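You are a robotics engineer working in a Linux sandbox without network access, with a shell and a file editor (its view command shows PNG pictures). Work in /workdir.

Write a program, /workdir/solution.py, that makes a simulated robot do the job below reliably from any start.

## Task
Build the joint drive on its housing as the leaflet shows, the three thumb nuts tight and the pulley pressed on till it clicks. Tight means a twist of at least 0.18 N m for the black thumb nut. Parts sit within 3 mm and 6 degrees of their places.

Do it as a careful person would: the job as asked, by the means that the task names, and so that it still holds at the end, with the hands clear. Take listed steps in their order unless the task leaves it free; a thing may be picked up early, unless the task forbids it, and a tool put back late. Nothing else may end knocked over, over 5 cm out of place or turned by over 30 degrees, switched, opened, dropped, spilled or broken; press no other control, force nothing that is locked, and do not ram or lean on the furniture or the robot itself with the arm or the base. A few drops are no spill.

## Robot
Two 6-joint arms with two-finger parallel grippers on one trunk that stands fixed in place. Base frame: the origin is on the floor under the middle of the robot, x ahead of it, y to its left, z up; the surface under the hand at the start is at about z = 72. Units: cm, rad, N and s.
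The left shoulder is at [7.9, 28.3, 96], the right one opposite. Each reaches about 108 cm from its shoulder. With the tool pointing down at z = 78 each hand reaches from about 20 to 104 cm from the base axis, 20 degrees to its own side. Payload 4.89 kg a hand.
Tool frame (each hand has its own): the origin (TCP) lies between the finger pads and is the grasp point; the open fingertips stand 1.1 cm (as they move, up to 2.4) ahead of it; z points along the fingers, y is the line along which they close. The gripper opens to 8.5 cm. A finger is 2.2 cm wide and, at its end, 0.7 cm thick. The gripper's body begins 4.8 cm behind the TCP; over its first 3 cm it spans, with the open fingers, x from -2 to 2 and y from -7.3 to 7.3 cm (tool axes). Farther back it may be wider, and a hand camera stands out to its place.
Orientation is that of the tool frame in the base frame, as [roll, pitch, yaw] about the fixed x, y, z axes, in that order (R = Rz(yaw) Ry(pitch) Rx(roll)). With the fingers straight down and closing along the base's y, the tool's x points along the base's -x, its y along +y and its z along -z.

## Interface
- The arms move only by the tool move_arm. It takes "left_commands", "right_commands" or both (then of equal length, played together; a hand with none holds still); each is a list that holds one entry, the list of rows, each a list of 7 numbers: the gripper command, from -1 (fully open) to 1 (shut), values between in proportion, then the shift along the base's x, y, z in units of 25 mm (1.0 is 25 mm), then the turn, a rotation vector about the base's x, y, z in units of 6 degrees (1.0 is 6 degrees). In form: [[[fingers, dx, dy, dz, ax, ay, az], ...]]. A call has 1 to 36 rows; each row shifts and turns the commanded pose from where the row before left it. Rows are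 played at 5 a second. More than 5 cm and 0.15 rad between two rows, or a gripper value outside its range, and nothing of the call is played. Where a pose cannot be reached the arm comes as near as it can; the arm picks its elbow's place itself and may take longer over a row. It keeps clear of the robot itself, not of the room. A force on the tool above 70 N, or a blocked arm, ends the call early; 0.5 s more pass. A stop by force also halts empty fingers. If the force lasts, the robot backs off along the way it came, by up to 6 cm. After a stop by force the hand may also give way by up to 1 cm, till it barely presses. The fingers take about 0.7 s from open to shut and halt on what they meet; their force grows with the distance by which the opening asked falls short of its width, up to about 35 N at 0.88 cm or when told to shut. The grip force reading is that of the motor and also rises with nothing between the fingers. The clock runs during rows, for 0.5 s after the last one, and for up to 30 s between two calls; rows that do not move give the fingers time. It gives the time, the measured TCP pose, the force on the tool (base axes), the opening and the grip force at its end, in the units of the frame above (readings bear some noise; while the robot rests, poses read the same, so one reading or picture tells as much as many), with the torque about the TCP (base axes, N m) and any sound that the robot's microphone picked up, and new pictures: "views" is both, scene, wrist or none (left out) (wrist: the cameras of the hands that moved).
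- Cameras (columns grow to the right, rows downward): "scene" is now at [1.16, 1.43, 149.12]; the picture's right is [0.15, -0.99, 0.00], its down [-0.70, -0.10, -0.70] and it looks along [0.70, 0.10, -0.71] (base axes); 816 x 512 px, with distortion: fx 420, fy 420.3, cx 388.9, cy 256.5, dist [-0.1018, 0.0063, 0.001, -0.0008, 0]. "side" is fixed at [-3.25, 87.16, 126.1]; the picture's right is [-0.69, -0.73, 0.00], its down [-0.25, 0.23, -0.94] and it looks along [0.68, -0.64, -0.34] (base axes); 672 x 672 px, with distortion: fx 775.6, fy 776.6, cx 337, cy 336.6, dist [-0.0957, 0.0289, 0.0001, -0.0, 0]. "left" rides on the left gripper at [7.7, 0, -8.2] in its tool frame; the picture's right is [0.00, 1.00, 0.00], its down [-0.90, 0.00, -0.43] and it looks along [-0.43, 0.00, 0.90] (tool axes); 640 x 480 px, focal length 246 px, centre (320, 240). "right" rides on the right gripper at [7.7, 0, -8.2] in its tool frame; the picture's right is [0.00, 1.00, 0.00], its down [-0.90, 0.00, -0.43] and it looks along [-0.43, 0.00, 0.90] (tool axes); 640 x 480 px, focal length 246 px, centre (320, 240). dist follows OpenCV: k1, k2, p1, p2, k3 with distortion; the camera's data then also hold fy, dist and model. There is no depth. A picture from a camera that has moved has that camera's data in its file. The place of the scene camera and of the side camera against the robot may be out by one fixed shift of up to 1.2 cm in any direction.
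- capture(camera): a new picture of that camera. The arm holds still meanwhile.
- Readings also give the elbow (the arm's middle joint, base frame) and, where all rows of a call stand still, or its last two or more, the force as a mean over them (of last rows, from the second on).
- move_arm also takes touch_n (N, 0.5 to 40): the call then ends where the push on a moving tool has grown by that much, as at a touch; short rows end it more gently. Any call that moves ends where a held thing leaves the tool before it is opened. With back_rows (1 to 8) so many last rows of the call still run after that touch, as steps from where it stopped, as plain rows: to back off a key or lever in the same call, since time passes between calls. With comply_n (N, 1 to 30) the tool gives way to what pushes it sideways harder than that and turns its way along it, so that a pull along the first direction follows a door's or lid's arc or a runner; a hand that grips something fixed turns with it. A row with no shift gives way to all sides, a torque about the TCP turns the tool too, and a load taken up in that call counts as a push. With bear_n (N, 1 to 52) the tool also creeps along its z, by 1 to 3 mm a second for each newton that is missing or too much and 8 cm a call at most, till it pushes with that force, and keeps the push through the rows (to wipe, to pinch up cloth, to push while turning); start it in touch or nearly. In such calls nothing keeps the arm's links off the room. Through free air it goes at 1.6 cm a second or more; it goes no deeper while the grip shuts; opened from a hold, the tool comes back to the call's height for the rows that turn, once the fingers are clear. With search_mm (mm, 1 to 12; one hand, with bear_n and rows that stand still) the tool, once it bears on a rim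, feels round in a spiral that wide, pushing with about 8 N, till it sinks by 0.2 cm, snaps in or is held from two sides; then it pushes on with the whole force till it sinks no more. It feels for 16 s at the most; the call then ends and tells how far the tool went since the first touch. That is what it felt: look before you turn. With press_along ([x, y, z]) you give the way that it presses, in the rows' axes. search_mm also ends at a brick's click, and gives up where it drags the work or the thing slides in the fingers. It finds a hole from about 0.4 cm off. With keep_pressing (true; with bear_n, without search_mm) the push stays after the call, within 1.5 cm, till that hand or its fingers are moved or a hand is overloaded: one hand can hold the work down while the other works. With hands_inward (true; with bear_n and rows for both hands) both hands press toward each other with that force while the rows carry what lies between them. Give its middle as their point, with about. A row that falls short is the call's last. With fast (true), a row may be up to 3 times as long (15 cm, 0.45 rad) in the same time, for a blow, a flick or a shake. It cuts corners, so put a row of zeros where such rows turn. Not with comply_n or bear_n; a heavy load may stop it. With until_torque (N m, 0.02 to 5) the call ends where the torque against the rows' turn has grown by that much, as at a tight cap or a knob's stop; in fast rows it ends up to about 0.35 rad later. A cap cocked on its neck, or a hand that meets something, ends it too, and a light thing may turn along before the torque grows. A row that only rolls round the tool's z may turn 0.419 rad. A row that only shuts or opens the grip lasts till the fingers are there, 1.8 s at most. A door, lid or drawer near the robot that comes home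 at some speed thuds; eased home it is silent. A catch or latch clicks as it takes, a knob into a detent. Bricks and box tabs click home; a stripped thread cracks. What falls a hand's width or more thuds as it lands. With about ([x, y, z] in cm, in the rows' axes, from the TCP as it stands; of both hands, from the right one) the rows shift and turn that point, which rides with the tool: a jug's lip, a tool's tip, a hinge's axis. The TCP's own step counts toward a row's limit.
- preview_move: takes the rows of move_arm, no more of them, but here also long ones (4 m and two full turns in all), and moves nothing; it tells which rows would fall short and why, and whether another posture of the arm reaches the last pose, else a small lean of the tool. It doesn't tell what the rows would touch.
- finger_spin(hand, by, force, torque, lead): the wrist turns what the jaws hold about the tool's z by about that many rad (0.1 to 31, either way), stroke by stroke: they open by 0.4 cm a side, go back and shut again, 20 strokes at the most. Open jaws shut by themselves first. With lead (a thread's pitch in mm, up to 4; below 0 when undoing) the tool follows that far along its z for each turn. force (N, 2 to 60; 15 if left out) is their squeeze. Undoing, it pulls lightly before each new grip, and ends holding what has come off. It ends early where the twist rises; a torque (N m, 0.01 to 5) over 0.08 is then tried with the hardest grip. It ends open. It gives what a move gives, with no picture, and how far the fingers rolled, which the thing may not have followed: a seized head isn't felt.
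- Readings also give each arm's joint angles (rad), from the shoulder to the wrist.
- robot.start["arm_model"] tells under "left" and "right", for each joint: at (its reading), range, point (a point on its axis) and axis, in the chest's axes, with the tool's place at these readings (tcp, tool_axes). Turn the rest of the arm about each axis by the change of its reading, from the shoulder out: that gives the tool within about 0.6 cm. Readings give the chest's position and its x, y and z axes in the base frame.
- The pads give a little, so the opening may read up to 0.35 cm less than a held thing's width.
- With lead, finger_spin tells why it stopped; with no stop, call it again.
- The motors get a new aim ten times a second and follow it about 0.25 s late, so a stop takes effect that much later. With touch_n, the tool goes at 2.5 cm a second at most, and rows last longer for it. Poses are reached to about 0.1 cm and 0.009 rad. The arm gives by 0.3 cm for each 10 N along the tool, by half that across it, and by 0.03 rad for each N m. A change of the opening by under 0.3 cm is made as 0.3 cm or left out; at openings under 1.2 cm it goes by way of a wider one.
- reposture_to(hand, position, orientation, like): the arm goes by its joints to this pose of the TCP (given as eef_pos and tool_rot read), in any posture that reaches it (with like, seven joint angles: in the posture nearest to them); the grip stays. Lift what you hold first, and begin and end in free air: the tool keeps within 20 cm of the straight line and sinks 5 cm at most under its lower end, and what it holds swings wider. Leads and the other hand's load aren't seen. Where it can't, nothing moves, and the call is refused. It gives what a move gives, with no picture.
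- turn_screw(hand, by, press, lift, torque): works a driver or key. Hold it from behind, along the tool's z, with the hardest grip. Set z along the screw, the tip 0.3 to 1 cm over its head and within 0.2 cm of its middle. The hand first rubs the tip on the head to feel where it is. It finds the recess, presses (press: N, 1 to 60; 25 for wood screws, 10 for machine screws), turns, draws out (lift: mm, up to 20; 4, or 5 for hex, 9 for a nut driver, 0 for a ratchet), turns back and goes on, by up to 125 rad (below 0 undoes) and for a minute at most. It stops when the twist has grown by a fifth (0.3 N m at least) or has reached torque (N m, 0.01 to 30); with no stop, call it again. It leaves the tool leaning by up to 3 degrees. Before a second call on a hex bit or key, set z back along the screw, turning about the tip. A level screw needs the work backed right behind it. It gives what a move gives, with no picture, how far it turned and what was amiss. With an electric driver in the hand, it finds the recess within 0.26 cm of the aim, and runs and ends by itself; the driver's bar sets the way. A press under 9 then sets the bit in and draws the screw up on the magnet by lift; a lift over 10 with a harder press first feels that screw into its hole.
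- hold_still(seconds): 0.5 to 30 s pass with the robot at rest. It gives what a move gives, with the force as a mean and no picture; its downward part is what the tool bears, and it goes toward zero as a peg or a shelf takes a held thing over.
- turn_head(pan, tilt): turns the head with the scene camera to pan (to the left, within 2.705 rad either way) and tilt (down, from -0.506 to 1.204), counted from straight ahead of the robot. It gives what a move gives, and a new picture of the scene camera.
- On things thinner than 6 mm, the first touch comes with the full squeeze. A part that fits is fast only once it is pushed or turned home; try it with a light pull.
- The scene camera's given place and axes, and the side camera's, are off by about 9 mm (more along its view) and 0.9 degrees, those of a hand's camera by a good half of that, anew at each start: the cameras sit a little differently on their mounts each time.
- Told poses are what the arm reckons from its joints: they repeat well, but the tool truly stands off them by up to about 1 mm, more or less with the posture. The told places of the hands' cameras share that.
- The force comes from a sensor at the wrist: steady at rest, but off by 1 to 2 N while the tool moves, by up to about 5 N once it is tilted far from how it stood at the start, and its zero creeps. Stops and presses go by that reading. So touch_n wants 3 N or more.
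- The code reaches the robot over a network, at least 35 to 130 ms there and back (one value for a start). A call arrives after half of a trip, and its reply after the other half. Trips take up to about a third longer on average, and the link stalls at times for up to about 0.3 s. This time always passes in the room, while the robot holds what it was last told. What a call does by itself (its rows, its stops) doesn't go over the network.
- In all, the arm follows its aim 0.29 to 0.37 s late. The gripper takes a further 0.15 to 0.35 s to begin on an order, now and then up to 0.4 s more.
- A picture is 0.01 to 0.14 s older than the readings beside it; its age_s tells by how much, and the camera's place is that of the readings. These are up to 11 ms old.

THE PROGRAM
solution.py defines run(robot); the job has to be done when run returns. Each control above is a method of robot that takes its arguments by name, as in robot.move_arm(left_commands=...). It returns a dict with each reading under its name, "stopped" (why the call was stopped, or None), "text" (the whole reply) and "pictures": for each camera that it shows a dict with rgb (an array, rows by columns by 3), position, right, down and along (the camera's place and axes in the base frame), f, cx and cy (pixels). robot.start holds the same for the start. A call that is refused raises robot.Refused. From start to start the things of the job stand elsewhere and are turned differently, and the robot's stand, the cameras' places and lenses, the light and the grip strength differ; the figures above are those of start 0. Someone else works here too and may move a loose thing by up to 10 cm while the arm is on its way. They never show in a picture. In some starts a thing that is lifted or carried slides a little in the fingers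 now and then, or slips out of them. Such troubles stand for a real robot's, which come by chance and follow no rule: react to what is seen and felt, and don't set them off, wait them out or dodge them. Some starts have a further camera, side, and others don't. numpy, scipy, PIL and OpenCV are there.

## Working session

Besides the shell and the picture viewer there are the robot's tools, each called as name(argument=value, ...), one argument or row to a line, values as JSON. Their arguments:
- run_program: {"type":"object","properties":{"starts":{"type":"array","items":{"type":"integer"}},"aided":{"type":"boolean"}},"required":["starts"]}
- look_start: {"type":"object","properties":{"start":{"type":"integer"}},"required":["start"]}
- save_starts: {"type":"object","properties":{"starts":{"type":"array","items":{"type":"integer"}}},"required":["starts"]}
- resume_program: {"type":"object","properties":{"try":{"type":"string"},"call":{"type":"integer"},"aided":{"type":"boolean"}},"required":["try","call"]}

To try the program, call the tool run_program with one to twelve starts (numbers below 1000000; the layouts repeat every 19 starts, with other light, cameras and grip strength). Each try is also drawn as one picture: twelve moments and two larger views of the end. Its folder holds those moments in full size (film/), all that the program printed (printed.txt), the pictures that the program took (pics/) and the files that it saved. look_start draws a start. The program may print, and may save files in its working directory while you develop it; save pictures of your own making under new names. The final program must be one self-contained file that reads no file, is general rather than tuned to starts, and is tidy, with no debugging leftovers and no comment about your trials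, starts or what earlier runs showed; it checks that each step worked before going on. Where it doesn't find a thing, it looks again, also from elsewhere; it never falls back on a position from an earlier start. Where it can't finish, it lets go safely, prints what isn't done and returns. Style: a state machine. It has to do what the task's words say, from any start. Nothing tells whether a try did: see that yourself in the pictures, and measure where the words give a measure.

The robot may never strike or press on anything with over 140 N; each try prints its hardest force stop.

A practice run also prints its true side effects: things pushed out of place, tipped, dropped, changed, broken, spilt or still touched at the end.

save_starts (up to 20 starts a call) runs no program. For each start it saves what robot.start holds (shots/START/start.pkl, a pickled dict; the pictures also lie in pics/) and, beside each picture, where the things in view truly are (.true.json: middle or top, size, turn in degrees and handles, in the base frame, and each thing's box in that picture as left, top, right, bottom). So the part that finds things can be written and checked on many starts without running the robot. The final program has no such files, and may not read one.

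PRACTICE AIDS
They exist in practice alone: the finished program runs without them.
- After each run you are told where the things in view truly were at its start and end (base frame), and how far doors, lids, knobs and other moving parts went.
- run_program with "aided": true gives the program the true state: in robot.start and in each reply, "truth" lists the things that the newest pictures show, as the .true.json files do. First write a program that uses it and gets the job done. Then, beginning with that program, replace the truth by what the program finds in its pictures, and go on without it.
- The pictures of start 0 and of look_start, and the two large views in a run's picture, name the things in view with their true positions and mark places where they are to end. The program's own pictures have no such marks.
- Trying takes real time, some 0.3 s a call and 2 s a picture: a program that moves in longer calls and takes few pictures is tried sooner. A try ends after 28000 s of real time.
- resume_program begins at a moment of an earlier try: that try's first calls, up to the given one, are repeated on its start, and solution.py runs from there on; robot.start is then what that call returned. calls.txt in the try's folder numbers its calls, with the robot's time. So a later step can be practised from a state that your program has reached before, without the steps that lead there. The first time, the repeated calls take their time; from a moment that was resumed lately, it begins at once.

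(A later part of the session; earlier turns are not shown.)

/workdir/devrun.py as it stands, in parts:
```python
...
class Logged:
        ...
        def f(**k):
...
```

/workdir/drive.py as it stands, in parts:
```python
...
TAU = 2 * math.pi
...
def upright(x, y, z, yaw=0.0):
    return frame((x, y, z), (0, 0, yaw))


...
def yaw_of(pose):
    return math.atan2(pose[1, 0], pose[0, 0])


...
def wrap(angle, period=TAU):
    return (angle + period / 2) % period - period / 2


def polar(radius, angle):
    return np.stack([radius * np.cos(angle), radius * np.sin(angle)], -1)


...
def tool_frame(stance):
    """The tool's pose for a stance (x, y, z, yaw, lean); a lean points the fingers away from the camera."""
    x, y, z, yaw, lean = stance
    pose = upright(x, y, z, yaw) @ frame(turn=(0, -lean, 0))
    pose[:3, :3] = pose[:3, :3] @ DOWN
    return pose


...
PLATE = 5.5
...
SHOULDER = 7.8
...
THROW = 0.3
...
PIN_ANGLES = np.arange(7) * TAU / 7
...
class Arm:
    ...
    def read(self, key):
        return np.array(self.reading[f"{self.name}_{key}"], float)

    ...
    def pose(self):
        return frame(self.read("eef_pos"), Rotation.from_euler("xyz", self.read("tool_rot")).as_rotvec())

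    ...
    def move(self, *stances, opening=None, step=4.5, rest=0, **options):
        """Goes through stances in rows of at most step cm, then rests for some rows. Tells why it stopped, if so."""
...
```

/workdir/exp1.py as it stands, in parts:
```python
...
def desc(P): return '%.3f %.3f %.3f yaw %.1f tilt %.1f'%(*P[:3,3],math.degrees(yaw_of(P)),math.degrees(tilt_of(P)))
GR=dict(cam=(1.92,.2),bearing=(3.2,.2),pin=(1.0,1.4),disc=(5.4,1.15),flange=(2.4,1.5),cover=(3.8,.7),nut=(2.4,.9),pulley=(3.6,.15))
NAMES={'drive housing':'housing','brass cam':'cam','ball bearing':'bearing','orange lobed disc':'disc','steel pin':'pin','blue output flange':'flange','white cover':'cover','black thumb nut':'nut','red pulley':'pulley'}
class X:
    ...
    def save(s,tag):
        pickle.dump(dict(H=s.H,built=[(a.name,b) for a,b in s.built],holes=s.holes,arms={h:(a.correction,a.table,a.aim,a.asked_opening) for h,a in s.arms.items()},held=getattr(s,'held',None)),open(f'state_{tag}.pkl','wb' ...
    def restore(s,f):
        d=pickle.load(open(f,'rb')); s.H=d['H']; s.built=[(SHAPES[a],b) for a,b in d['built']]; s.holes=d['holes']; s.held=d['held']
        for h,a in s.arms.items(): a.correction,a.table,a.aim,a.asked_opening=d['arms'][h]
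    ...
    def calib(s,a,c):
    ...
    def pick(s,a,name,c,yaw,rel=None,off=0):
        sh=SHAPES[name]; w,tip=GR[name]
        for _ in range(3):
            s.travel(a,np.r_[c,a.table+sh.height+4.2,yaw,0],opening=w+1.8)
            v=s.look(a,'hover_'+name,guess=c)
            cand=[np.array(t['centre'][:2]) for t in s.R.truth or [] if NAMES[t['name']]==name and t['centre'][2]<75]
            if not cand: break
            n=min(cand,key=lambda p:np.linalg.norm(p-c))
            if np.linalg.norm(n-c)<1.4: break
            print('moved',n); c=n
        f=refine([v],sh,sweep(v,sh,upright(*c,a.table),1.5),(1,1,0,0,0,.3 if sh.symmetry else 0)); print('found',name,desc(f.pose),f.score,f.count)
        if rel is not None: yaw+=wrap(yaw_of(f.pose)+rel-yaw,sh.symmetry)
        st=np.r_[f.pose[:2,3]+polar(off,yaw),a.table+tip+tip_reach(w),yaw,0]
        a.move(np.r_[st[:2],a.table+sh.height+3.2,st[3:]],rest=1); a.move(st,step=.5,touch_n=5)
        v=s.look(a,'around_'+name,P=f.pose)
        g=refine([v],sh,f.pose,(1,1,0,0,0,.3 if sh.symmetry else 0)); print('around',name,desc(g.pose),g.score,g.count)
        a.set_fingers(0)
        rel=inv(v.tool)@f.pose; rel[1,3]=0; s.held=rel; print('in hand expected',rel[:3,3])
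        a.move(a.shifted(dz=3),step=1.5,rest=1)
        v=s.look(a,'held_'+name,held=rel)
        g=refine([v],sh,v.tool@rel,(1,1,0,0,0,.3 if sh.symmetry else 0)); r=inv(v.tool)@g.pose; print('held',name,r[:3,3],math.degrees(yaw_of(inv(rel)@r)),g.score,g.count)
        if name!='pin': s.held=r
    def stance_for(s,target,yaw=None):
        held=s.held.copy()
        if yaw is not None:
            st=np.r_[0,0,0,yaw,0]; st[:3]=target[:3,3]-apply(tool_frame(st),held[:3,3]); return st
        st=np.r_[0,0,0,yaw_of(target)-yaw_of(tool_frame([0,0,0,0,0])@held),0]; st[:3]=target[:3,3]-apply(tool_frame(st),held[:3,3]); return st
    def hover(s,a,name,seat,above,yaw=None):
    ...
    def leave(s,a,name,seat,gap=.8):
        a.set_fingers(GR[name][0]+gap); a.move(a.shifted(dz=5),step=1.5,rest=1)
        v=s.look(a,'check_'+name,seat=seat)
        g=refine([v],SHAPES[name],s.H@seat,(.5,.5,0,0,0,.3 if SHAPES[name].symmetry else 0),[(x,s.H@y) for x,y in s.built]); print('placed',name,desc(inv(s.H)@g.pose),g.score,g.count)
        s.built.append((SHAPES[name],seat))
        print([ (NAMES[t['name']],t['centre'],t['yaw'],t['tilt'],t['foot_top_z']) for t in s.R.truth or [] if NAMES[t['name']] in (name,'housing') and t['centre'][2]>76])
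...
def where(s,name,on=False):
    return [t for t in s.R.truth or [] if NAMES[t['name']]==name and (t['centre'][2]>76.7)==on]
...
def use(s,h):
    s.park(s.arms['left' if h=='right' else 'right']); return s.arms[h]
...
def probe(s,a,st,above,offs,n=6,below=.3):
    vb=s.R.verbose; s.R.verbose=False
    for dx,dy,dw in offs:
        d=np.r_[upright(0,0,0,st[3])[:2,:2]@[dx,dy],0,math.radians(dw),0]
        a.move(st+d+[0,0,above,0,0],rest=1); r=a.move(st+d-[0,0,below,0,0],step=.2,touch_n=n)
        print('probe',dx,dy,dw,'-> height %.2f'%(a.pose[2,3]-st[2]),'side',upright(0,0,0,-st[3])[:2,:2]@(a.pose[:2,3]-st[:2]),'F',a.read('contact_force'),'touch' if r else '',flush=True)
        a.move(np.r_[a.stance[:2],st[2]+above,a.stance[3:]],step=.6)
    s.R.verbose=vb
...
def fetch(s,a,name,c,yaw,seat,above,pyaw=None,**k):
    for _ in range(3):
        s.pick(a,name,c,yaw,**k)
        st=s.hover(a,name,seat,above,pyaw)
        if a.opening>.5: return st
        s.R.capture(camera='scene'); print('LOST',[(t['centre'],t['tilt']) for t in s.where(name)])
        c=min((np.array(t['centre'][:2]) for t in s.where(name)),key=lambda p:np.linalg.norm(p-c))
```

```bash
cd /workdir && cut -c1-330 runs/008_start16/printed.txt | grep -v "^held\|^in hand\|^around\|^found" | awk '/probe|search|bear_n|TOUCH|STATE|placed|housing|LOST|moved|stopped|seat/' | head -120
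```

```text
housing 81.544 -1.766 72.103 yaw 63.1 tilt 0.0 0.8699131608009338 315
seat stance [81.623 -1.473 80.215 -0.307  0.   ]
probe 0 0 0 -> height 0.87 side [0.088 0.01 ] F [ 0.5 -0.3  1. ] touch
probe 0.05 0 0 -> height 0.88 side [ 0.103 -0.006] F [0.8 0.  0. ] touch
probe -0.05 0 0 -> height 0.97 side [ 0.014 -0.024] F [0.  0.1 0.2] touch
probe 0 0.05 0 -> height 0.98 side [-0.038  0.075] F [ 0.1 -0.5  0.8] touch
probe 0 -0.05 0 -> height 0.96 side [ 0.011 -0.014] F [1.2 0.5 0.4] touch
probe 0.1 0 0 -> height 0.85 side [ 0.094 -0.009] F [ 0.4 -0.6 -0.1] touch
probe -0.1 0 0 -> height 0.97 side [-0.073  0.022] F [-0.1 -0.4  0.7] touch
probe 0 0.1 0 -> height 0.98 side [0.001 0.119] F [-0.5 -0.5  0.4] touch
probe 0 -0.1 0 -> height 0.95 side [ 0.027 -0.062] F [0.1 0.2 0.8] touch
probe 0 0 6 -> height 0.86 side [ 0.05  -0.002] F [ 0.5 -0.2  0.6] touch
probe 0 0 -6 -> height 0.95 side [-0.042 -0.01 ] F [-0.2 -0.3  0.5] touch
probe 0 0 12 -> height -0.02 side [0.037 0.005] F [-1.2 -0.5  4.6] 
probe 0 0 -12 -> height 0.98 side [ 0.059 -0.031] F [0.  0.  0.4] touch
  #66 t90.1 move_a r n7 {'touch_n': 5} [81.66, -1.37, 81.16] yaw -17.8 F [0.4, -0.9, 0.6] T [-0.01, 0.0, 0.0] w 1.93 43.0 stopped in row 5 (right hand): TOUCH
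  #67 t106.2 move_a r n3 {'bear_n': 10, 'search_mm': 3} [81.28, -1.49, 80.85] yaw -16.5 F [0.3, -0.6, 0.0] T [0.1, -0.03, 0.08] w 1.93 42.4 the right tool went since the first touch: [-0.35, -0.15, -0.34] | stopped in row 3 (right hand): it sank and bears again, or is held from two sides; the commanded pose is now the measured o
placed cam 0.139 0.295 5.500 yaw 0.1 tilt 0.0 0.7681159377098083 69
[('housing', [80.4, -1.4, 76.6], 61.0, 0, [72.0, 81.2]), ('cam', [81.2, -1.5, 78.0], 64.0, 0, [77.5, 78.5])]
STATE cam after call 70
housing 81.120 -1.788 72.101 yaw 61.0 tilt 0.0 0.9153535962104797 339
seat stance [81.305 -1.491 80.163  0.3    0.   ]
probe 0 0 0 -> height -0.03 side [0.027 0.003] F [-0.9 -1.1  4.6] 
probe 0.05 0 0 -> height -0.04 side [ 0.018 -0.057] F [-0.6 -0.5  3.9] 
probe -0.05 0 0 -> height -0.03 side [-0.033 -0.021] F [-0.9 -0.7  4. ] 
probe 0 0.05 0 -> height -0.04 side [-0.025  0.04 ] F [ 0.4 -0.2  0.6] touch
probe 0 -0.05 0 -> height -0.04 side [-0.013 -0.058] F [0.1 0.  0.4] touch
probe 0.1 0 0 -> height 0.97 side [ 0.118 -0.005] F [-0.1 -0.7  0.6] touch
probe -0.1 0 0 -> height -0.04 side [-0.043 -0.018] F [ 0.  -0.2  0.8] touch
probe 0 0.1 0 -> height -0.04 side [-0.025  0.04 ] F [ 0.1 -0.4  0.6] touch
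probe 0 -0.1 0 -> height 0.94 side [-0.046 -0.132] F [0.4 0.1 0.5] touch
  #112 t171.1 move_a r n7 {'touch_n': 5} [81.33, -1.32, 81.11] yaw 17.1 F [0.5, -0.6, -0.1] T [0.11, 0.04, 0.01] w 3.11 42.8 stopped in row 5 (right hand): TOUCH
  #113 t175.1 move_a r n3 {'bear_n': 10, 'search_mm': 3} [81.22, -1.43, 80.09] yaw 17.1 F [0.0, -0.7, 1.6] T [0.09, 0.02, 0.01] w 3.11 42.7 the right tool went since the first touch: [-0.1, -0.15, -1.0] | stopped in row 3 (right hand): it sank and bears again, or is held from two sides; the commanded pose is now the measured one
placed bearing 0.293 0.088 5.500 yaw 0.0 tilt 0.0 1.0 80
[('housing', [80.4, -1.4, 76.6], 61.0, 0, [72.0, 81.2]), ('bearing', [81.2, -1.5, 78.0], -90.0, 0, [77.5, 78.5])]
STATE bearing after call 116
housing 81.119 -1.742 72.114 yaw 61.0 tilt 0.0 0.8158934712409973 235
seat stance [79.612  1.904 80.678 -1.179  0.   ]
probe 0 0 0 -> height -0.07 side [-0.032 -0.01 ] F [-1.  -0.8  3.5] 
probe 0.1 0 0 -> height -0.05 side [ 0.049 -0.023] F [0.  2.7 4.4] 
probe -0.1 0 0 -> height 0.75 side [-0.132  0.009] F [ 0.5 -0.4  0.4] touch
probe 0 0.1 0 -> height 0.58 side [-0.004 -0.022] F [-0.6 -0.9  0.3] touch
probe 0 -0.1 0 -> height -0.05 side [ 0.    -0.089] F [ 0.1 -0.7  0.8] touch
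probe 0.17 0 0 -> height 0.77 side [ 0.165 -0.005] F [0.7 0.  0.3] touch
probe -0.17 0 0 -> height 0.76 side [-0.209 -0.046] F [ 0.1 -0.5  0.3] touch
probe 0 0.17 0 -> height 0.73 side [-0.006  0.184] F [ 0.2 -0.1  0.6] touch
probe 0 -0.17 0 -> height -0.04 side [-0.007 -0.107] F [ 2.1 -0.2  4.2] 
  #158 t233.9 move_a r n8 {'touch_n': 8} [79.64, 1.85, 81.42] yaw -67.5 F [-0.3, -0.1, 0.7] T [0.0, 0.02, 0.01] w 1.01 42.8 stopped in row 6 (right hand): TOUCH
placed pin 2.681 3.141 4.700 yaw -0.0 tilt 0.0 0.14271396398544312 63
[('housing', [80.4, -1.5, 76.6], 62.0, 0, [72.0, 81.2]), ('pin', [78.7, 1.7, 78.0], 106.0, 89, [77.4, 78.6])]
STATE pin1 after call 161
housing 81.033 -1.786 72.131 yaw 62.0 tilt 0.0 0.843281090259552 279
seat stance [77.783 -4.175 80.646  0.616  0.   ]
placed pin -3.474 1.682 4.700 yaw 0.0 tilt 0.0 0.0967678651213646 63
[('housing', [80.4, -1.5, 76.6], 62.0, 0, [72.0, 81.2]), ('pin', [78.7, 1.7, 78.0], 106.0, 89, [77.4, 78.6]), ('pin', [77.8, -4.1, 77.9], 66.0, 0, [76.7, 79.1])]
STATE pin3 after call 178
housing 81.068 -1.794 72.095 yaw 61.9 tilt 0.0 0.8943381905555725 350
seat stance [82.966  1.767 80.576  1.083  0.   ]
placed pin 3.912 -0.062 4.700 yaw -0.0 tilt 0.0 0.34671053290367126 63
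[('housing', [80.4, -1.5, 76.6], 61.0, 0, [72.0, 81.2]), ('pin', [78.8, 1.6, 78.0], 105.0, 89, [77.4, 78.6]), ('pin', [77.8, -4.1, 77.9], 66.0, 0, [76.7, 79.1]), ('pin', [83.1, 1.7, 77.9], 110.0, 0, [76.7, 79.1])]
STATE pin0 after call 195
housing 81.106 -1.788 72.093 yaw 61.1 tilt 0.0 0.9047795534133911 305
seat stance [84.107 -4.463 80.679 -0.714  0.   ]
  #209 t296.2 move_a r n13 {'touch_n': 8} [84.13, -4.5, 81.46] yaw -40.9 F [0.3, -0.7, 0.7] T [0.09, 0.02, 0.01] w 1.01 42.3 stopped in row 11 (right hand): TOUCH
placed pin -0.667 -3.675 4.700 yaw -0.0 tilt 0.0 0.3614156246185303 63
[('housing', [80.4, -1.5, 76.6], 61.0, 0, [72.0, 81.2]), ('pin', [78.8, 1.6, 78.0], 105.0, 89, [77.4, 78.6]), ('pin', [77.8, -4.1, 77.9], 66.0, 0, [76.7, 79.1]), ('pin', [83.1, 1.7, 77.9], 110.0, 0, [76.7, 79.1]), ('pin', [83.4, -4.2, 78.0], 74.0, 89, [77.4, 78.6])]
STATE pin5 after call 212
housing 81.104 -1.823 72.095 yaw 61.2 tilt 0.0 0.8786814212799072 282
seat stance [85.038 -1.147 80.693  0.169  0.   ]
placed pin 2.725 -3.008 4.700 yaw -0.0 tilt 0.0 0.3991283178329468 63
[('housing', [80.5, -1.4, 76.6], 62.0, 0, [72.0, 81.2]), ('pin', [78.8, 1.7, 78.0], 107.0, 89, [77.4, 78.6]), ('pin', [78.0, -4.1, 77.9], 67.0, 0, [76.7, 79.1]), ('pin', [83.1, 1.8, 77.9], 111.0, 0, [76.7, 79.1]), ('pin', [83.5, -4.1, 78.0], 75.0, 89, [77.4, 78.6]), ('pin', [85.1, -1.0, 77.9], 34.0, 0, [76.7, 79.1])]
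STATE pin6 after call 229
```

```bash
cd /workdir && cat >> exp1.py <<'E'
@_m
def insert(s,a,st,n=6,tol=.15,below=.3):
    a.move(st-[0,0,below,0,0],step=.2,touch_n=n)
    h=a.pose[2,3]-st[2]; print('INSERT height %.2f'%h)
    if h>tol:
        a.move(rest=3,bear_n=10,search_mm=3); h=a.pose[2,3]-st[2]; print('SEARCH height %.2f'%h)
    return h
E
python3 - <<'E'
s=open('/workdir/exp1.py').read()
s=s.replace("rel=inv(v.tool)@f.pose; rel[1,3]=0","rel=inv(v.tool)@(g.pose if name=='pin' else f.pose); rel[1,3]=0")
open('/workdir/exp1.py','w').write(s)
E
cat > solution.py <<'E'
import sys; sys.path.insert(0,'/workdir')
from exp1 import *
def run(robot):
    x=X(robot); a=x.arms['right']; l=x.arms['left']
    x.restore('/workdir/runs/008_start16/state_bearing.pkl'); x.R.n=113
    def pin(a,k,c,off=0):
        seat=upright(*polar(4,PIN_ANGLES[k]),PLATE-.8); rad=yaw_of(x.H)+PIN_ANGLES[k]; yaw=wrap(rad,math.pi)
        st=x.fetch(a,'pin',c,0.0,seat,2.5,yaw,off=-off*round(math.cos(yaw-rad)))
        x.insert(a,st); x.holes.remove(k); x.leave(a,'pin',seat); x.save(f'pin{k}')
    for k,c,o in [(4,[79.3,-15.2],.45),(2,[66,-1.6],.3),(0,[70.7,-4.9],0),(5,[72.5,9.7],0),(6,[59.8,6.7],0)]: pin(a,k,c,o)
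    x.use('left'); Hr=x.H.copy(); x.calib(l,[80.8,-1.4]); Hl=x.H.copy()
    for k,c,o in [(1,[78.4,18.5],0),(3,[94.4,8.2],0)]: pin(l,k,c,o)
    x.use('right'); x.H=Hr; x.save('pins')
    seat=upright(THROW,0,PLATE)
    x.pick(a,'disc',[81.5,-25.8],0,rel=0); 
    rel=x.held; yaw=yaw_of(x.H)+wrap(-yaw_of(x.H),TAU/6); seat=upright(THROW,0,PLATE,yaw-yaw_of(x.H)+yaw_of(tool_frame([0,0,0,0,0])@rel)-wrap(yaw_of(tool_frame([0,0,0,0,0])@rel),TAU/6))
    st=x.hover(a,'disc',seat,2.9); x.save('disc_hover')
    x.probe(a,st,1.9,[(0,0,0)])
E
```

```text
(no output)
```

```bash
cd /workdir && sed -n 108,118p runs/008_start16/calls.txt; grep -n "STATE bearing" -B6 runs/008_start16/printed.txt | cut -c1-150; wc -l runs/008_start16/calls.txt; sed -n 18,24p runs/008_start16/calls.txt; head -5 runs/008_start16/printed.txt | cut -c1-150
```

```text
108 165.8 s move_arm
109 167.5 s move_arm
110 168.4 s move_arm
111 169.5 s move_arm
112 171.1 s move_arm
113 175.1 s move_arm
114 176.8 s move_arm
115 178.5 s move_arm
116 178.5 s capture
117 180.6 s move_arm
118 181.9 s move_arm
54-  #112 t171.1 move_a r n7 {'touch_n': 5} [81.33, -1.32, 81.11] yaw 17.1 F [0.5, -0.6, -0.1] T [0.11, 0.04, 0.01] w 3.11 42.8 stopped in row 5 (righ
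55-  #113 t175.1 move_a r n3 {'bear_n': 10, 'search_mm': 3} [81.22, -1.43, 80.09] yaw 17.1 F [0.0, -0.7, 1.6] T [0.09, 0.02, 0.01] w 3.11 42.7 the rig
56-  #114 t176.8 move_a r n1  [81.22, -1.43, 80.09] yaw 17.1 F [-0.1, -0.4, 0.1] T [0.07, 0.0, 0.01] w 4.0 0.1 
57-  #115 t178.5 move_a r n5  [81.23, -1.46, 85.06] yaw 17.1 F [0.4, -0.2, -1.1] T [0.03, 0.05, -0.02] w 4.0 0.0 
58-placed bearing 0.293 0.088 5.500 yaw 0.0 tilt 0.0 1.0 80
59-[('housing', [80.4, -1.4, 76.6], 61.0, 0, [72.0, 81.2]), ('bearing', [81.2, -1.5, 78.0], -90.0, 0, [77.5, 78.5])]
60:STATE bearing after call 116
230 runs/008_start16/calls.txt
18 28.0 s capture
19 29.6 s move_arm
20 30.9 s move_arm
21 30.9 s capture
22 36.1 s move_arm
23 37.2 s move_arm
24 37.2 s capture
  #22 t36.1 move_a r n22  [81.63, -1.4, 87.07] yaw -17.3 F [0.1, -0.5, -0.8] T [0.05, 0.0, 0.02] w 1.93 42.6 
  #23 t37.2 move_a r n2  [81.62, -1.42, 82.77] yaw -17.3 F [-0.2, -0.4, -0.5] T [0.06, -0.06, 0.03] w 1.93 42.4 
housing 81.544 -1.766 72.103 yaw 63.1 tilt 0.0 0.8699131608009338 315
held cam [-0.055  0.008  2.609] -10.84842820119829 0.6619992256164551 68
  #25 t38.4 move_a r n2  [81.62, -1.52, 82.43] yaw -17.3 F [-0.6, -0.1, -0.4] T [0.04, -0.1, 0.01] w 1.93 43.0 
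```

```bash
cd /workdir && sed -i 's/disc=(5.4,1.15)/disc=(5.4,1.6)/' exp1.py && python3 - <<'E'
s=open('/workdir/solution.py').read()
s=s.replace("x.R.n=113","x.R.n=116")
s=s[:s.index("    seat=upright(THROW,0,PLATE)\n")]
s+='''    seat=upright(THROW,0,PLATE)
    x.pick(a,'disc',[81.5,-25.8],0,rel=0); x.save('disc_held')
    k=min(range(6),key=lambda k:abs(wrap(x.stance_for(x.H@seat@upright(0,0,0,k*TAU/6))[3]-yaw_of(x.H),math.pi))+.01*abs(wrap(x.stance_for(x.H@seat@upright(0,0,0,k*TAU/6))[3])))
    seat=seat@upright(0,0,0,k*TAU/6)
    st=x.hover(a,'disc',seat,2.9); x.save('disc_hover')
    x.probe(a,st,1.9,[(0,0,0),(0,0,2),(0,0,-2),(0,0,4),(0,0,-4),(.06,0,0),(-.06,0,0),(0,.06,0),(0,-.06,0)],below=.1)
'''
open('/workdir/solution.py','w').write(s)
E
```

```text
(no output)
```

resume_program(
  try="008_start16",
  call=116,
  aided=true,
)

```text
start 16: the program crashed; ended at 241 s after 59 calls; force stops 0; side effects: none; picture: runs/009_start16/film.png
truly, at the start (base frame, cm): drive housing middle [80.8, -1.4, 76.6], turned 63.0 degrees; brass cam middle [72.1, -16.9, 72.5], turned -180.0 degrees; ball bearing middle [67.2, 3.2, 72.5], turned 162.0 degrees; orange lobed disc middle [81.5, -25.8, 73.1], turned -157.0 degrees; steel pin middle [79.3, -15.2, 73.2], turned -152.0 degrees; steel pin middle [66.0, -1.6, 73.2], turned 59.0 degrees; steel pin middle [70.7, -4.9, 73.2], turned 77.0 degrees; steel pin middle [72.5, 9.7, 73.2], turned -135.0 degrees; steel pin middle [59.8, 6.7, 73.2], turned 52.0 degrees; steel pin middle [78.4, 18.5, 73.2], turned 4.0 degrees; blue output flange middle [74.1, -38.2, 74.1], turned -59.0 degrees; white cover middle [91.1, 23.2, 72.9], turned -94.0 degrees; black thumb nut middle [84.4, -34.7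, 73.0], turned -169.0 degrees; black thumb nut middle [84.4, -14.6, 73.0], turned -19.0 degrees; black thumb nut middle [62.0, -13.3, 73.0], turned -42.0 degrees; red pulley middle [65.1, -28.9, 72.8], turned -149.0 degrees
truly, at the end (base frame, cm): drive housing middle [80.4, -1.4, 76.6], turned 61.0 degrees; brass cam middle [81.2, -1.5, 78.0], turned 65.0 degrees; ball bearing middle [81.2, -1.5, 78.0], turned -90.0 degrees; orange lobed disc middle [81.5, -25.8, 73.1], turned -157.0 degrees; steel pin middle [94.4, 8.2, 73.2], turned 86.0 degrees; steel pin middle [80.8, -5.7, 77.9], turned -65.0 degrees; steel pin middle [66.1, -3.2, 72.5], turned 5.0 degrees; steel pin middle [70.7, -4.9, 73.2], turned 77.0 degrees; steel pin middle [72.5, 9.7, 73.2], turned -135.0 degrees; steel pin middle [59.8, 6.7, 73.2], turned 52.0 degrees; steel pin middle [78.4, 18.5, 73.2], turned 4.0 degrees; blue output flange middle [74.1, -38.2, 74.1], turned -59.0 degrees; white cover middle [91.1, 23.2, 72.9], turned -94.0 degrees; black thumb nut middle [84.4, -34.7, 73.0], turned -169.0 degrees; black thumb nut middle [84.4, -14.6, 73.0], turned -19.0 degrees; black thumb nut middle [62.0, -13.3, 73.0], turned -42.0 degrees
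8.4, 18.5, 73.2], 0)]
  #162 t229.7 move_a r n5  [66.09, -3.16, 87.07] yaw -0.1 F [0.3, -0.1, -0.5] T [0.04, 0.06, 0.0] w 2.81 0.1 
  #163 t231.0 move_a r n3  [66.12, -3.2, 78.66] yaw -0.2 F [0.2, -0.4, -0.1] T [0.07, 0.01, 0.0] w 2.81 0.1 
found pin 65.072 -2.677 72.106 yaw 0.0 tilt 0.0 0.24626223742961884 63
  #165 t232.2 move_a r n2  [65.38, -2.68, 77.73] yaw -0.2 F [0.5, -0.6, -0.1] T [0.1, 0.07, 0.01] w 2.81 0.1 
  #166 t233.7 move_a r n4 {'touch_n': 5} [65.37, -2.67, 75.89] yaw 0.3 F [0.0, -0.4, 0.1] T [0.06, 0.0, -0.01] w 2.81 0.1 
around pin 64.815 -2.649 72.106 yaw 0.0 tilt 0.0 0.21976639330387115 63
  #168 t235.4 move_a r n1  [65.37, -2.67, 75.88] yaw 0.3 F [0.1, -0.6, 0.2] T [0.08, 0.02, 0.01] w 0.0 35.2 
in hand expected [0.543 0.    3.844]
  #169 t236.7 move_a r n3  [65.35, -2.68, 78.91] yaw 0.3 F [0.7, -0.1, -1.0] T [0.04, 0.09, -0.01] w 0.0 34.3 
held pin [0.53  0.004 3.844] 8.298756726720897e-17 0.4669237434864044 15
  #171 t238.7 move_a r n6  [77.83, -0.77, 87.14] yaw -16.3 F [-0.2, -0.6, -0.7] T [0.1, -0.03, 0.0] w 0.0 35.2 
  #172 t239.8 move_a r n2  [77.82, -0.78, 83.15] yaw -16.3 F [0.2, -0.3, -0.5] T [0.06, 0.02, 0.0] w 0.0 34.7 
housing 81.146 -1.750 72.107 yaw 60.8 tilt 0.0 0.9102563858032227 234
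held pin [ 0.712 -0.021  3.843] 2.6671368679037705e-15 0.12280702590942383 17
  #174 t241.1 move_a r n2  [77.83, -0.77, 82.86] yaw -16.3 F [0.3, -0.5, -0.2] T [0.07, 0.03, -0.01] w 0.0 34.5 
seat stance [77.828 -0.778 80.649 -0.284  0.   ]
LOST [([94.4, 8.2, 73.2], 0), ([66.1, -3.2, 72.5], 90), ([70.7, -4.9, 73.2], 0), ([72.5, 9.7, 73.2], 0), ([59.8, 6.7, 73.2], 0), ([78.4, 18.5, 73.2], 0)]
Traceback (most recent call last):
  File "solution.py", line 10, in run
    for k,c,o in [(4,[79.3,-15.2],.45),(2,[66,-1.6],.3),(0,[70.7,-4.9],0),(5,[72.5,9.7],0),(6,[59.8,6.7],0)]: pin(a,k,c,o)
                                                                                                              ~~~^^^^^^^^^
  File "solution.py", line 9, in pin
    x.insert(a,st); x.holes.remove(k); x.leave(a,'pin',seat); x.save(f'pin{k}')
    ~~~~~~~~^^^^^^
  File "/workdir/exp1.py", line 101, in insert
    a.move(st-[0,0,below,0,0],step=.2,touch_n=n)
           ~~^~~~~~~~~~~~~~~~
TypeError: unsupported operand type(s) for -: 'NoneType' and 'list'
```

```bash
cd /workdir && cut -c1-250 runs/009_start16/printed.txt | head -48
```

```text
  #117 t180.5 move_a r n6  [79.31, -15.25, 87.08] yaw 0.0 F [0.2, -0.1, -0.8] T [0.03, 0.05, 0.0] w 2.81 0.1 
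  #118 t181.8 move_a r n3  [79.34, -15.24, 78.72] yaw 0.0 F [0.3, -0.1, -0.1] T [0.01, 0.02, 0.02] w 2.81 0.1 
found pin 79.245 -15.208 72.106 yaw 0.0 tilt 0.0 0.2924322783946991 63
  #120 t183.0 move_a r n2  [79.68, -15.24, 77.68] yaw 0.0 F [-0.3, 0.3, -0.1] T [-0.03, -0.05, 0.01] w 2.81 0.0 
  #121 t184.5 move_a r n4 {'touch_n': 5} [79.7, -15.24, 75.91] yaw 0.1 F [-0.2, -0.7, -0.5] T [0.12, -0.04, 0.0] w 2.81 0.0 
around pin 79.274 -15.196 72.106 yaw 0.0 tilt 0.0 0.5785018801689148 63
  #123 t186.1 move_a r n1  [79.71, -15.25, 75.9] yaw 0.0 F [0.2, -0.4, -0.3] T [0.07, 0.03, 0.01] w 1.01 42.9 
in hand expected [0.416 0.    3.861]
  #124 t187.4 move_a r n3  [79.74, -15.23, 78.95] yaw 0.0 F [0.1, -0.4, -0.9] T [0.08, 0.0, -0.01] w 1.01 42.9 
held pin [0.373 0.02  3.861] 2.2621255916415813e-17 0.4371441602706909 58
  #126 t191.1 move_a r n14  [80.91, -5.31, 87.12] yaw 86.5 F [0.1, -0.8, -1.3] T [0.13, 0.01, 0.0] w 1.01 42.6 
  #127 t192.2 move_a r n2  [80.96, -5.3, 83.14] yaw 86.6 F [0.1, -0.5, -0.2] T [0.09, 0.0, -0.01] w 1.01 42.8 
housing 81.125 -1.733 72.103 yaw 60.9 tilt 0.0 0.9046033024787903 207
held pin [ 0.412 -0.118  3.861] 6.184679026745137e-16 0.23713025450706482 51
  #129 t193.4 move_a r n2  [80.97, -5.25, 82.87] yaw 86.6 F [-0.1, -0.1, -0.7] T [0.03, -0.02, -0.01] w 1.01 42.8 
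seat stance [80.911 -5.311 80.666  1.513  0.   ]
  #130 t196.8 move_a r n13 {'touch_n': 6} [80.92, -5.33, 80.6] yaw 86.6 F [-1.8, -3.6, 4.5] T [-0.04, 0.01, 0.0] w 1.01 42.8 
INSERT height -0.07
  #131 t198.5 move_a r n1  [80.92, -5.33, 80.6] yaw 86.6 F [-0.2, -0.4, 0.3] T [0.06, -0.02, 0.0] w 1.84 0.0 
  #132 t200.2 move_a r n5  [80.93, -5.28, 85.43] yaw 86.6 F [0.0, -0.2, -0.9] T [0.05, -0.02, -0.01] w 1.84 0.1 
placed pin -3.571 -1.736 4.700 yaw 0.0 tilt 0.0 0.16840820014476776 63
[('housing', [80.4, -1.4, 76.6], 61.0, 0, [72.0, 81.2]), ('pin', [80.8, -5.7, 77.9], -65.0, 0, [76.7, 79.1])]
STATE pin4 after call 133
  #134 t203.6 move_a r n13  [65.96, -1.54, 87.06] yaw -0.1 F [0.3, -0.6, -0.6] T [0.1, 0.03, -0.01] w 2.75 0.0 
  #135 t204.9 move_a r n3  [65.93, -1.54, 78.66] yaw -0.0 F [0.1, -0.1, -0.4] T [0.02, 0.01, 0.01] w 2.75 0.1 
found pin 65.863 -1.622 72.106 yaw 0.0 tilt 0.0 0.34886234998703003 63
  #137 t206.2 move_a r n2  [66.12, -1.56, 77.71] yaw -0.0 F [0.3, -0.1, -0.3] T [0.04, 0.04, 0.01] w 2.75 0.0 
  #138 t207.7 move_a r n4 {'touch_n': 5} [66.15, -1.59, 75.88] yaw -0.0 F [0.3, 0.1, 0.1] T [-0.01, 0.03, 0.01] w 2.75 0.2 
around pin 65.897 -1.624 72.106 yaw 0.0 tilt 0.0 0.4870437681674957 63
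  #140 t209.3 move_a r n1  [66.15, -1.59, 75.9] yaw -0.0 F [0.3, -0.1, 0.2] T [-0.01, 0.03, -0.01] w 1.01 42.5 
in hand expected [0.247 0.    3.846]
  #141 t210.6 move_a r n3  [66.14, -1.59, 78.89] yaw 0.0 F [0.4, -0.5, -0.8] T [0.07, 0.04, 0.01] w 1.01 42.6 
held pin [0.291 0.004 3.846] 2.16179492975896e-18 0.5883784294128418 63
  #143 t212.1 move_a r n6  [70.03, -1.29, 87.07] yaw -5.6 F [0.1, -0.6, -0.6] T [0.09, 0.0, -0.01] w 0.0 35.0 stopped in row 4 (right hand): the held thing left the tool; the commanded pose is now the measured one
  #144 t213.4 move_a r n3  [77.52, -0.7, 83.13] yaw -16.2 F [-0.3, -0.5, -0.7] T [0.07, -0.06, -0.01] w 0.0 34.4 
housing 81.119 -1.771 72.108 yaw 60.8 tilt 0.0 0.9094827771186829 232
held pin [0.724 0.132 3.846] 1.1762337378918772e-15 0.19241367280483246 17
  #146 t214.6 move_a r n2  [77.52, -0.72, 82.86] yaw -16.2 F [-0.3, -0.7, 0.1] T [0.11, -0.04, 0.01] w 0.0 35.1 
seat stance [77.518 -0.715 80.651 -0.284  0.   ]
LOST [([94.4, 8.2, 73.2], 0), ([66.1, -3.2, 72.5], 90), ([70.7, -4.9, 73.2], 0), ([72.5, 9.7, 73.2], 0), ([59.8, 6.7, 73.2], 0), ([78.4, 18.5, 73.2], 0)]
  #148 t216.4 move_a r n5  [66.09, -3.21, 87.11] yaw 0.1 F [0.1, -0.2, -0.6] T [0.04, 0.0, -0.01] w 2.81 0.0 
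  #149 t217.7 move_a r n3  [66.07, -3.21, 78.71] yaw 0.1 F [0.1, -0.4, -0.5] T [0.07, 0.01, 0.0] w 2.81 0.1 
found pin 65.196 -3.805 72.106 yaw 0.0 tilt 0.0 0.2505682706832886 63
  #151 t219.0 move_a r n2  [65.45, -3.83, 77.67] yaw -0.0 F [0.1, -0.4, -0.4] T [0.09, 0.01, -0.01] w 2.81 0.1 
  #152 t220.5 move_a r n4 {'touch_n': 5} [65.45, -3.8, 75.92] yaw -0.0 F [0.1, -0.1, -0.2] T [0.04, 0.02, 0.01] w 2.81 0.1 
around pin 64.918 -3.814 72.106 yaw 0.0 tilt 0.0 0.14353477954864502 63
  #154 t222.1 move_a r n1  [65.45, -3.8, 75.93] yaw -0.0 F [0.5, -0.3, -0.4] T [0.06, 0.06, 0.0] w 0.0 34.8 
in hand expected [0.537 0.    3.882]
```

```bash
cd /workdir && python3 - <<'E'
s=open('/workdir/exp1.py').read()
s=s.replace("        c=min((np.array(t['centre'][:2]) for t in s.where(name))","        if name=='pin': return None\n        c=min((np.array(t['centre'][:2]) for t in s.where(name))")
open('/workdir/exp1.py','w').write(s)
E
cat > solution.py <<'E'
import sys; sys.path.insert(0,'/workdir')
from exp1 import *
def run(robot):
    x=X(robot); a=x.arms['right']; l=x.arms['left']
    x.restore('/workdir/runs/009_start16/state_pin4.pkl'); x.R.n=133
    def pin(a,k,c,off=0):
        seat=upright(*polar(4,PIN_ANGLES[k]),PLATE-.8); rad=yaw_of(x.H)+PIN_ANGLES[k]; yaw=wrap(rad,math.pi)
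        st=x.fetch(a,'pin',c,0.0,seat,2.5,yaw,off=-off*round(math.cos(yaw-rad)))
        if st is None: return
        x.insert(a,st); x.holes.remove(k); x.leave(a,'pin',seat); x.save(f'pin{k}')
    for k,c,o in [(0,[70.7,-4.9],0),(5,[72.5,9.7],0),(6,[59.8,6.7],0),(2,[66,-1.6],.3)]: pin(a,k,c,o)
    x.use('left'); Hr=x.H.copy(); x.calib(l,[80.8,-1.4]); Hl=x.H.copy()
    for k,c,o in [(1,[78.4,18.5],0),(3,[94.4,8.2],0)]: pin(l,k,c,o)
    x.use('right'); x.H=Hr; x.save('pins')
    seat=upright(THROW,0,PLATE)
    x.pick(a,'disc',[81.5,-25.8],0,rel=0); x.save('disc_held')
    k=min(range(6),key=lambda k:abs(wrap(x.stance_for(x.H@seat@upright(0,0,0,k*TAU/6))[3]-yaw_of(x.H),math.pi))+.01*abs(wrap(x.stance_for(x.H@seat@upright(0,0,0,k*TAU/6))[3])))
    seat=seat@upright(0,0,0,k*TAU/6)
    st=x.hover(a,'disc',seat,2.9); x.save('disc_hover')
    x.probe(a,st,1.9,[(0,0,0),(0,0,2),(0,0,-2),(0,0,4),(0,0,-4),(.06,0,0),(-.06,0,0),(0,.06,0),(0,-.06,0)],below=.1)
E
```

```text
(no output)
```

resume_program(
  try="009_start16",
  call=133,
  aided=true,
)

```text
start 16: the program crashed; ended at 351 s after 114 calls; force stops 0; side effects: none; picture: runs/010_start16/film.png
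truly, at the start (base frame, cm): drive housing middle [80.8, -1.4, 76.6], turned 63.0 degrees; brass cam middle [72.1, -16.9, 72.5], turned -180.0 degrees; ball bearing middle [67.2, 3.2, 72.5], turned 162.0 degrees; orange lobed disc middle [81.5, -25.8, 73.1], turned -157.0 degrees; steel pin middle [79.3, -15.2, 73.2], turned -152.0 degrees; steel pin middle [66.0, -1.6, 73.2], turned 59.0 degrees; steel pin middle [70.7, -4.9, 73.2], turned 77.0 degrees; steel pin middle [72.5, 9.7, 73.2], turned -135.0 degrees; steel pin middle [59.8, 6.7, 73.2], turned 52.0 degrees; steel pin middle [78.4, 18.5, 73.2], turned 4.0 degrees; blue output flange middle [74.1, -38.2, 74.1], turned -59.0 degrees; white cover middle [91.1, 23.2, 72.9], turned -94.0 degrees; black thumb nut middle [84.4, -34.7, 73.0], turned -169.0 degrees; black thumb nut middle [84.4, -14.6, 73.0], turned -19.0 degrees; black thumb nut middle [62.0, -13.3, 73.0], turned -42.0 degrees; red pulley middle [65.1, -28.9, 72.8], turned -149.0 degrees
truly, at the end (base frame, cm): drive housing middle [80.5, -1.3, 76.6], turned 62.0 degrees; ball bearing middle [81.2, -1.4, 78.0], turned -89.0 degrees; orange lobed disc middle [81.5, -25.8, 73.1], turned -157.0 degrees; steel pin middle [81.0, -5.7, 77.9], turned -64.0 degrees; steel pin middle [77.3, -0.6, 77.9], turned 42.0 degrees; steel pin middle [83.1, 1.8, 77.9], turned 140.0 degrees; steel pin middle [84.2, -4.3, 77.9], turned -176.0 degrees; steel pin middle [85.1, -1.0, 77.9], turned 62.0 degrees; steel pin middle [79.6, 1.9, 77.9], turned -62.0 degrees; blue output flange middle [74.1, -38.2, 74.1], turned -59.0 degrees; white cover middle [91.1, 23.2, 72.9], turned -94.0 degrees; black thumb nut middle [84.4, -34.7, 73.0], turned -169.0 degrees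; black thumb nut middle [84.4, -14.6, 73.0], turned -19.0 degrees; black thumb nut middle [62.0, -13.3, 73.0], turned -42.0 degrees; red pulley middle [65.1, -28.9, 72.8], turned -149.0 degrees; pin holder middle [70.2, 20.0, 72.5], turned -90.0 degrees
proached as far as the arm can: row 5 (row 5: joint 3 at its end (1 is at the shoulder); short by 0.6 cm and 0.017 rad)
around pin 94.366 8.182 71.933 yaw 0.0 tilt 0.0 0.3020435869693756 63
  #235 t334.4 move_a l n1  [91.74, 7.51, 82.14] yaw -9.7 F [-0.8, -0.5, 0.4] T [0.05, -0.11, 0.0] w 0.0 31.6 
in hand expected [-2.314  0.    10.244]
  #236 t335.5 move_a l n3  [91.54, 7.52, 84.32] yaw -9.6 F [-0.4, 0.0, 0.1] T [0.0, -0.06, -0.01] w 0.0 31.5 left hand out of reach, approached as far as the arm can: row 2 (row 2: joint 3 at its end (1 is at the shoulder); short by 0.8 cm and 0.0 rad)
held pin [-2.178  0.207 10.24 ] -1.435676555987703e-15 0.004147429950535297 43
  #238 t336.5 move_a l n9  [91.43, 7.61, 86.0] yaw -9.7 F [-0.3, -0.3, 0.5] T [0.05, -0.03, -0.01] w 0.0 31.8 left hand out of reach, approached as far as the arm can: row 1 (row 1: joint 3 at its end (1 is at the shoulder); short by 0.9 cm and 0.0 rad)
  #239 t338.7 move_a l n7  [75.99, -5.44, 89.37] yaw 36.3 F [0.5, -0.7, 0.2] T [0.11, 0.07, 0.0] w 0.0 31.2 
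housing 81.231 -1.709 71.933 yaw 61.9 tilt 0.0 0.8107936978340149 220
held pin [-1.971  0.039 10.244] 1.6752792766888205e-15 0.029155533760786057 47
  #241 t339.9 move_a l n2  [76.11, -5.44, 89.03] yaw 36.7 F [-0.1, 0.0, 0.2] T [0.0, -0.01, 0.0] w 0.0 31.5 
seat stance [76.143 -5.448 86.876  0.636  0.   ]
LOST [([94.4, 8.2, 73.2], 0)]
  #243 t344.3 move_a l n17  [51.89, 45.04, 99.94] yaw -0.1 F [-0.3, -0.6, -0.1] T [0.07, -0.04, -0.01] w 0.0 31.4 
  #244 t345.4 move_a l n2  [51.9, 45.04, 99.95] yaw -0.2 F [-0.1, -0.7, -0.2] T [0.1, -0.04, -0.02] w 0.0 31.6 
STATE pins after call 244
  #245 t349.1 move_a r n11  [81.44, -25.78, 87.01] yaw 0.1 F [0.0, -0.5, -0.2] T [0.08, 0.0, -0.01] w 7.2 0.0 
  #246 t350.5 move_a r n3  [81.46, -25.78, 78.48] yaw 0.1 F [0.1, -0.6, -0.3] T [0.09, 0.02, -0.01] w 7.2 0.0 
Traceback (most recent call last):
  File "solution.py", line 16, in run
    x.pick(a,'disc',[81.5,-25.8],0,rel=0); x.save('disc_held')
    ~~~~~~^^^^^^^^^^^^^^^^^^^^^^^^^^^^^^^
  File "/workdir/exp1.py", line 34, in pick
    cand=[np.array(t['centre'][:2]) for t in s.R.truth or [] if NAMES[t['name']]==name and t['centre'][2]<75]
                                                                ~~~~~^^^^^^^^^^^
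KeyError: 'pin holder'
```

```bash
cd /workdir && cut -c1-250 runs/010_start16/printed.txt | grep "INSERT\|SEARCH\|STATE\|LOST\|calib\|search\|reach\|^held\|^in hand" | cut -c1-260| head -60; sed -i "s/NAMES={'drive housing'/NAMES={'pin holder':'rack','drive housing'/; s/NAMES\[t\['name'\]\]/NAMES.get(t['name'])/g" exp1.py
```

```text
in hand expected [-0.067  0.     3.824]
held pin [-0.058  0.     3.824] 1.547218537939237e-18 0.6195258498191833 63
held pin [ 0.089 -0.008  3.824] -1.2766000625985452e-15 0.5115019083023071 46
INSERT height 0.05
STATE pin0 after call 150
in hand expected [-0.06   0.     3.889]
held pin [-0.051  0.004  3.889] -4.667528724998146e-17 0.5969786643981934 63
held pin [-0.031  0.004  3.888] 3.730187389763139e-15 0.5860569477081299 58
INSERT height -0.07
STATE pin5 after call 167
in hand expected [-0.058  0.     3.905]
held pin [-0.019  0.007  3.905] 1.1736234216736804e-18 0.5169183611869812 63
held pin [-0.023 -0.006  3.905] 9.70212370031727e-16 0.5595192909240723 55
INSERT height -0.08
STATE pin6 after call 184
in hand expected [0.301 0.    3.877]
held pin [ 0.352 -0.009  3.876] 1.0431067723369581e-17 0.5920737981796265 62
held pin [0.379 0.006 3.877] 1.0601901113837624e-15 0.4000000059604645 45
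INSERT height 0.10
STATE pin2 after call 201
calib [ 0.163 -0.154 -0.768] 81.185 -1.728 71.933 yaw 61.8 tilt 0.0 0.42732452351417083
in hand expected [0.022 0.    3.812]
held pin [ 0.067 -0.01   3.812] -1.9383225756491197e-18 0.4599125385284424 58
held pin [-0.008 -0.014  3.812] 4.65224444329465e-15 0.41105857491493225 52
INSERT height -0.00
STATE pin1 after call 228
  #229 t329.3 move_a l n11  [90.22, 6.52, 86.88] yaw -18.5 F [-0.1, -0.6, 0.4] T [0.1, -0.02, 0.0] w 2.84 0.1 left hand out of reach, approached as far as the arm can: row 8 (row 8: joint 3 at its end (1 is at the shoulder); short by 1.0 cm and 0.07 
  #230 t330.2 move_a l n4  [90.85, 6.92, 85.06] yaw -14.6 F [0.1, 0.7, 0.2] T [-0.11, 0.01, 0.01] w 2.84 0.0 left hand out of reach, approached as far as the arm can: row 1 (row 1: joint 3 at its end (1 is at the shoulder); short by 1.1 cm and 0.035 
  #232 t331.3 move_a l n3  [91.21, 7.24, 83.91] yaw -12.6 F [-0.3, 0.3, 0.2] T [-0.05, -0.05, 0.0] w 2.84 0.1 left hand out of reach, approached as far as the arm can: row 1 (row 1: joint 3 at its end (1 is at the shoulder); short by 3.0 cm and 0.087
  #233 t333.0 move_a l n18 {'touch_n': 5} [91.74, 7.51, 82.14] yaw -9.6 F [-0.7, -0.3, 0.7] T [0.03, -0.09, 0.0] w 2.84 0.0 left hand out of reach, approached as far as the arm can: row 5 (row 5: joint 3 at its end (1 is at the shoulder); short by 0.
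in hand expected [-2.314  0.    10.244]
  #236 t335.5 move_a l n3  [91.54, 7.52, 84.32] yaw -9.6 F [-0.4, 0.0, 0.1] T [0.0, -0.06, -0.01] w 0.0 31.5 left hand out of reach, approached as far as the arm can: row 2 (row 2: joint 3 at its end (1 is at the shoulder); short by 0.8 cm and 0.0 ra
held pin [-2.178  0.207 10.24 ] -1.435676555987703e-15 0.004147429950535297 43
  #238 t336.5 move_a l n9  [91.43, 7.61, 86.0] yaw -9.7 F [-0.3, -0.3, 0.5] T [0.05, -0.03, -0.01] w 0.0 31.8 left hand out of reach, approached as far as the arm can: row 1 (row 1: joint 3 at its end (1 is at the shoulder); short by 0.9 cm and 0.0 r
held pin [-1.971  0.039 10.244] 1.6752792766888205e-15 0.029155533760786057 47
LOST [([94.4, 8.2, 73.2], 0)]
STATE pins after call 244
```

```bash
cd /workdir && cat >> exp1.py <<'E'
@_m
def seat_turn(s,seat,sym,want,period=TAU):
    n=round(TAU/sym)
    k=min(range(n),key=lambda k:abs(wrap(s.stance_for(s.H@seat@upright(0,0,0,k*sym))[3]-want,period))+.01*abs(wrap(s.stance_for(s.H@seat@upright(0,0,0,k*sym))[3])))
    return seat@upright(0,0,0,k*sym)
E
cat > solution.py <<'E'
import sys; sys.path.insert(0,'/workdir')
from exp1 import *
def run(robot):
    x=X(robot); a=x.arms['right']; l=x.arms['left']
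    x.restore('/workdir/runs/010_start16/state_pins.pkl'); x.R.n=244
    x.pick(a,'disc',[81.5,-25.8],0,rel=0); x.save('disc_held')
    seat=x.seat_turn(upright(THROW,0,PLATE),TAU/6,yaw_of(x.H),math.pi)
    st=x.hover(a,'disc',seat,2.9); x.save('disc_hover')
    x.probe(a,st,1.9,[(0,0,0),(0,0,2),(0,0,-2),(0,0,4),(0,0,-4),(.07,0,0),(-.07,0,0),(0,.07,0),(0,-.07,0)],below=.1)
    a.move(st+[0,0,1.9,0,0],rest=1); x.insert(a,st,below=.1); x.leave(a,'disc',seat); x.save('disc')
    x.pick(a,'flange',[74.1,-38.2],0); x.save('flange_held')
    seat=x.seat_turn(upright(0,0,PLATE+1),TAU/6,0.3)
    st=x.hover(a,'flange',seat,3.2); x.save('flange_hover')
    x.probe(a,st,1.5,[(0,0,0),(0,0,2),(0,0,-2),(0,0,4),(0,0,-4),(.07,0,0),(-.07,0,0),(0,.07,0),(0,-.07,0)])
    a.move(st+[0,0,1.5,0,0],rest=1); x.insert(a,st); x.leave(a,'flange',seat); x.save('flange')
    x.use('left'); Hr=x.H.copy(); x.H[2,3]=l.table
    x.pick(l,'cover',[91.1,23.2],-.2); x.save('cover_held')
    seat=x.seat_turn(upright(0,0,SHOULDER),TAU/3,-.5)
    st=x.hover(l,'cover',seat,3.6); x.save('cover_hover')
    x.probe(l,st,2.0,[(0,0,0),(0,0,1),(0,0,-1),(0,0,2),(0,0,-2),(.07,0,0),(-.07,0,0),(0,.07,0),(0,-.07,0)])
E
```

```text
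(no output)
```

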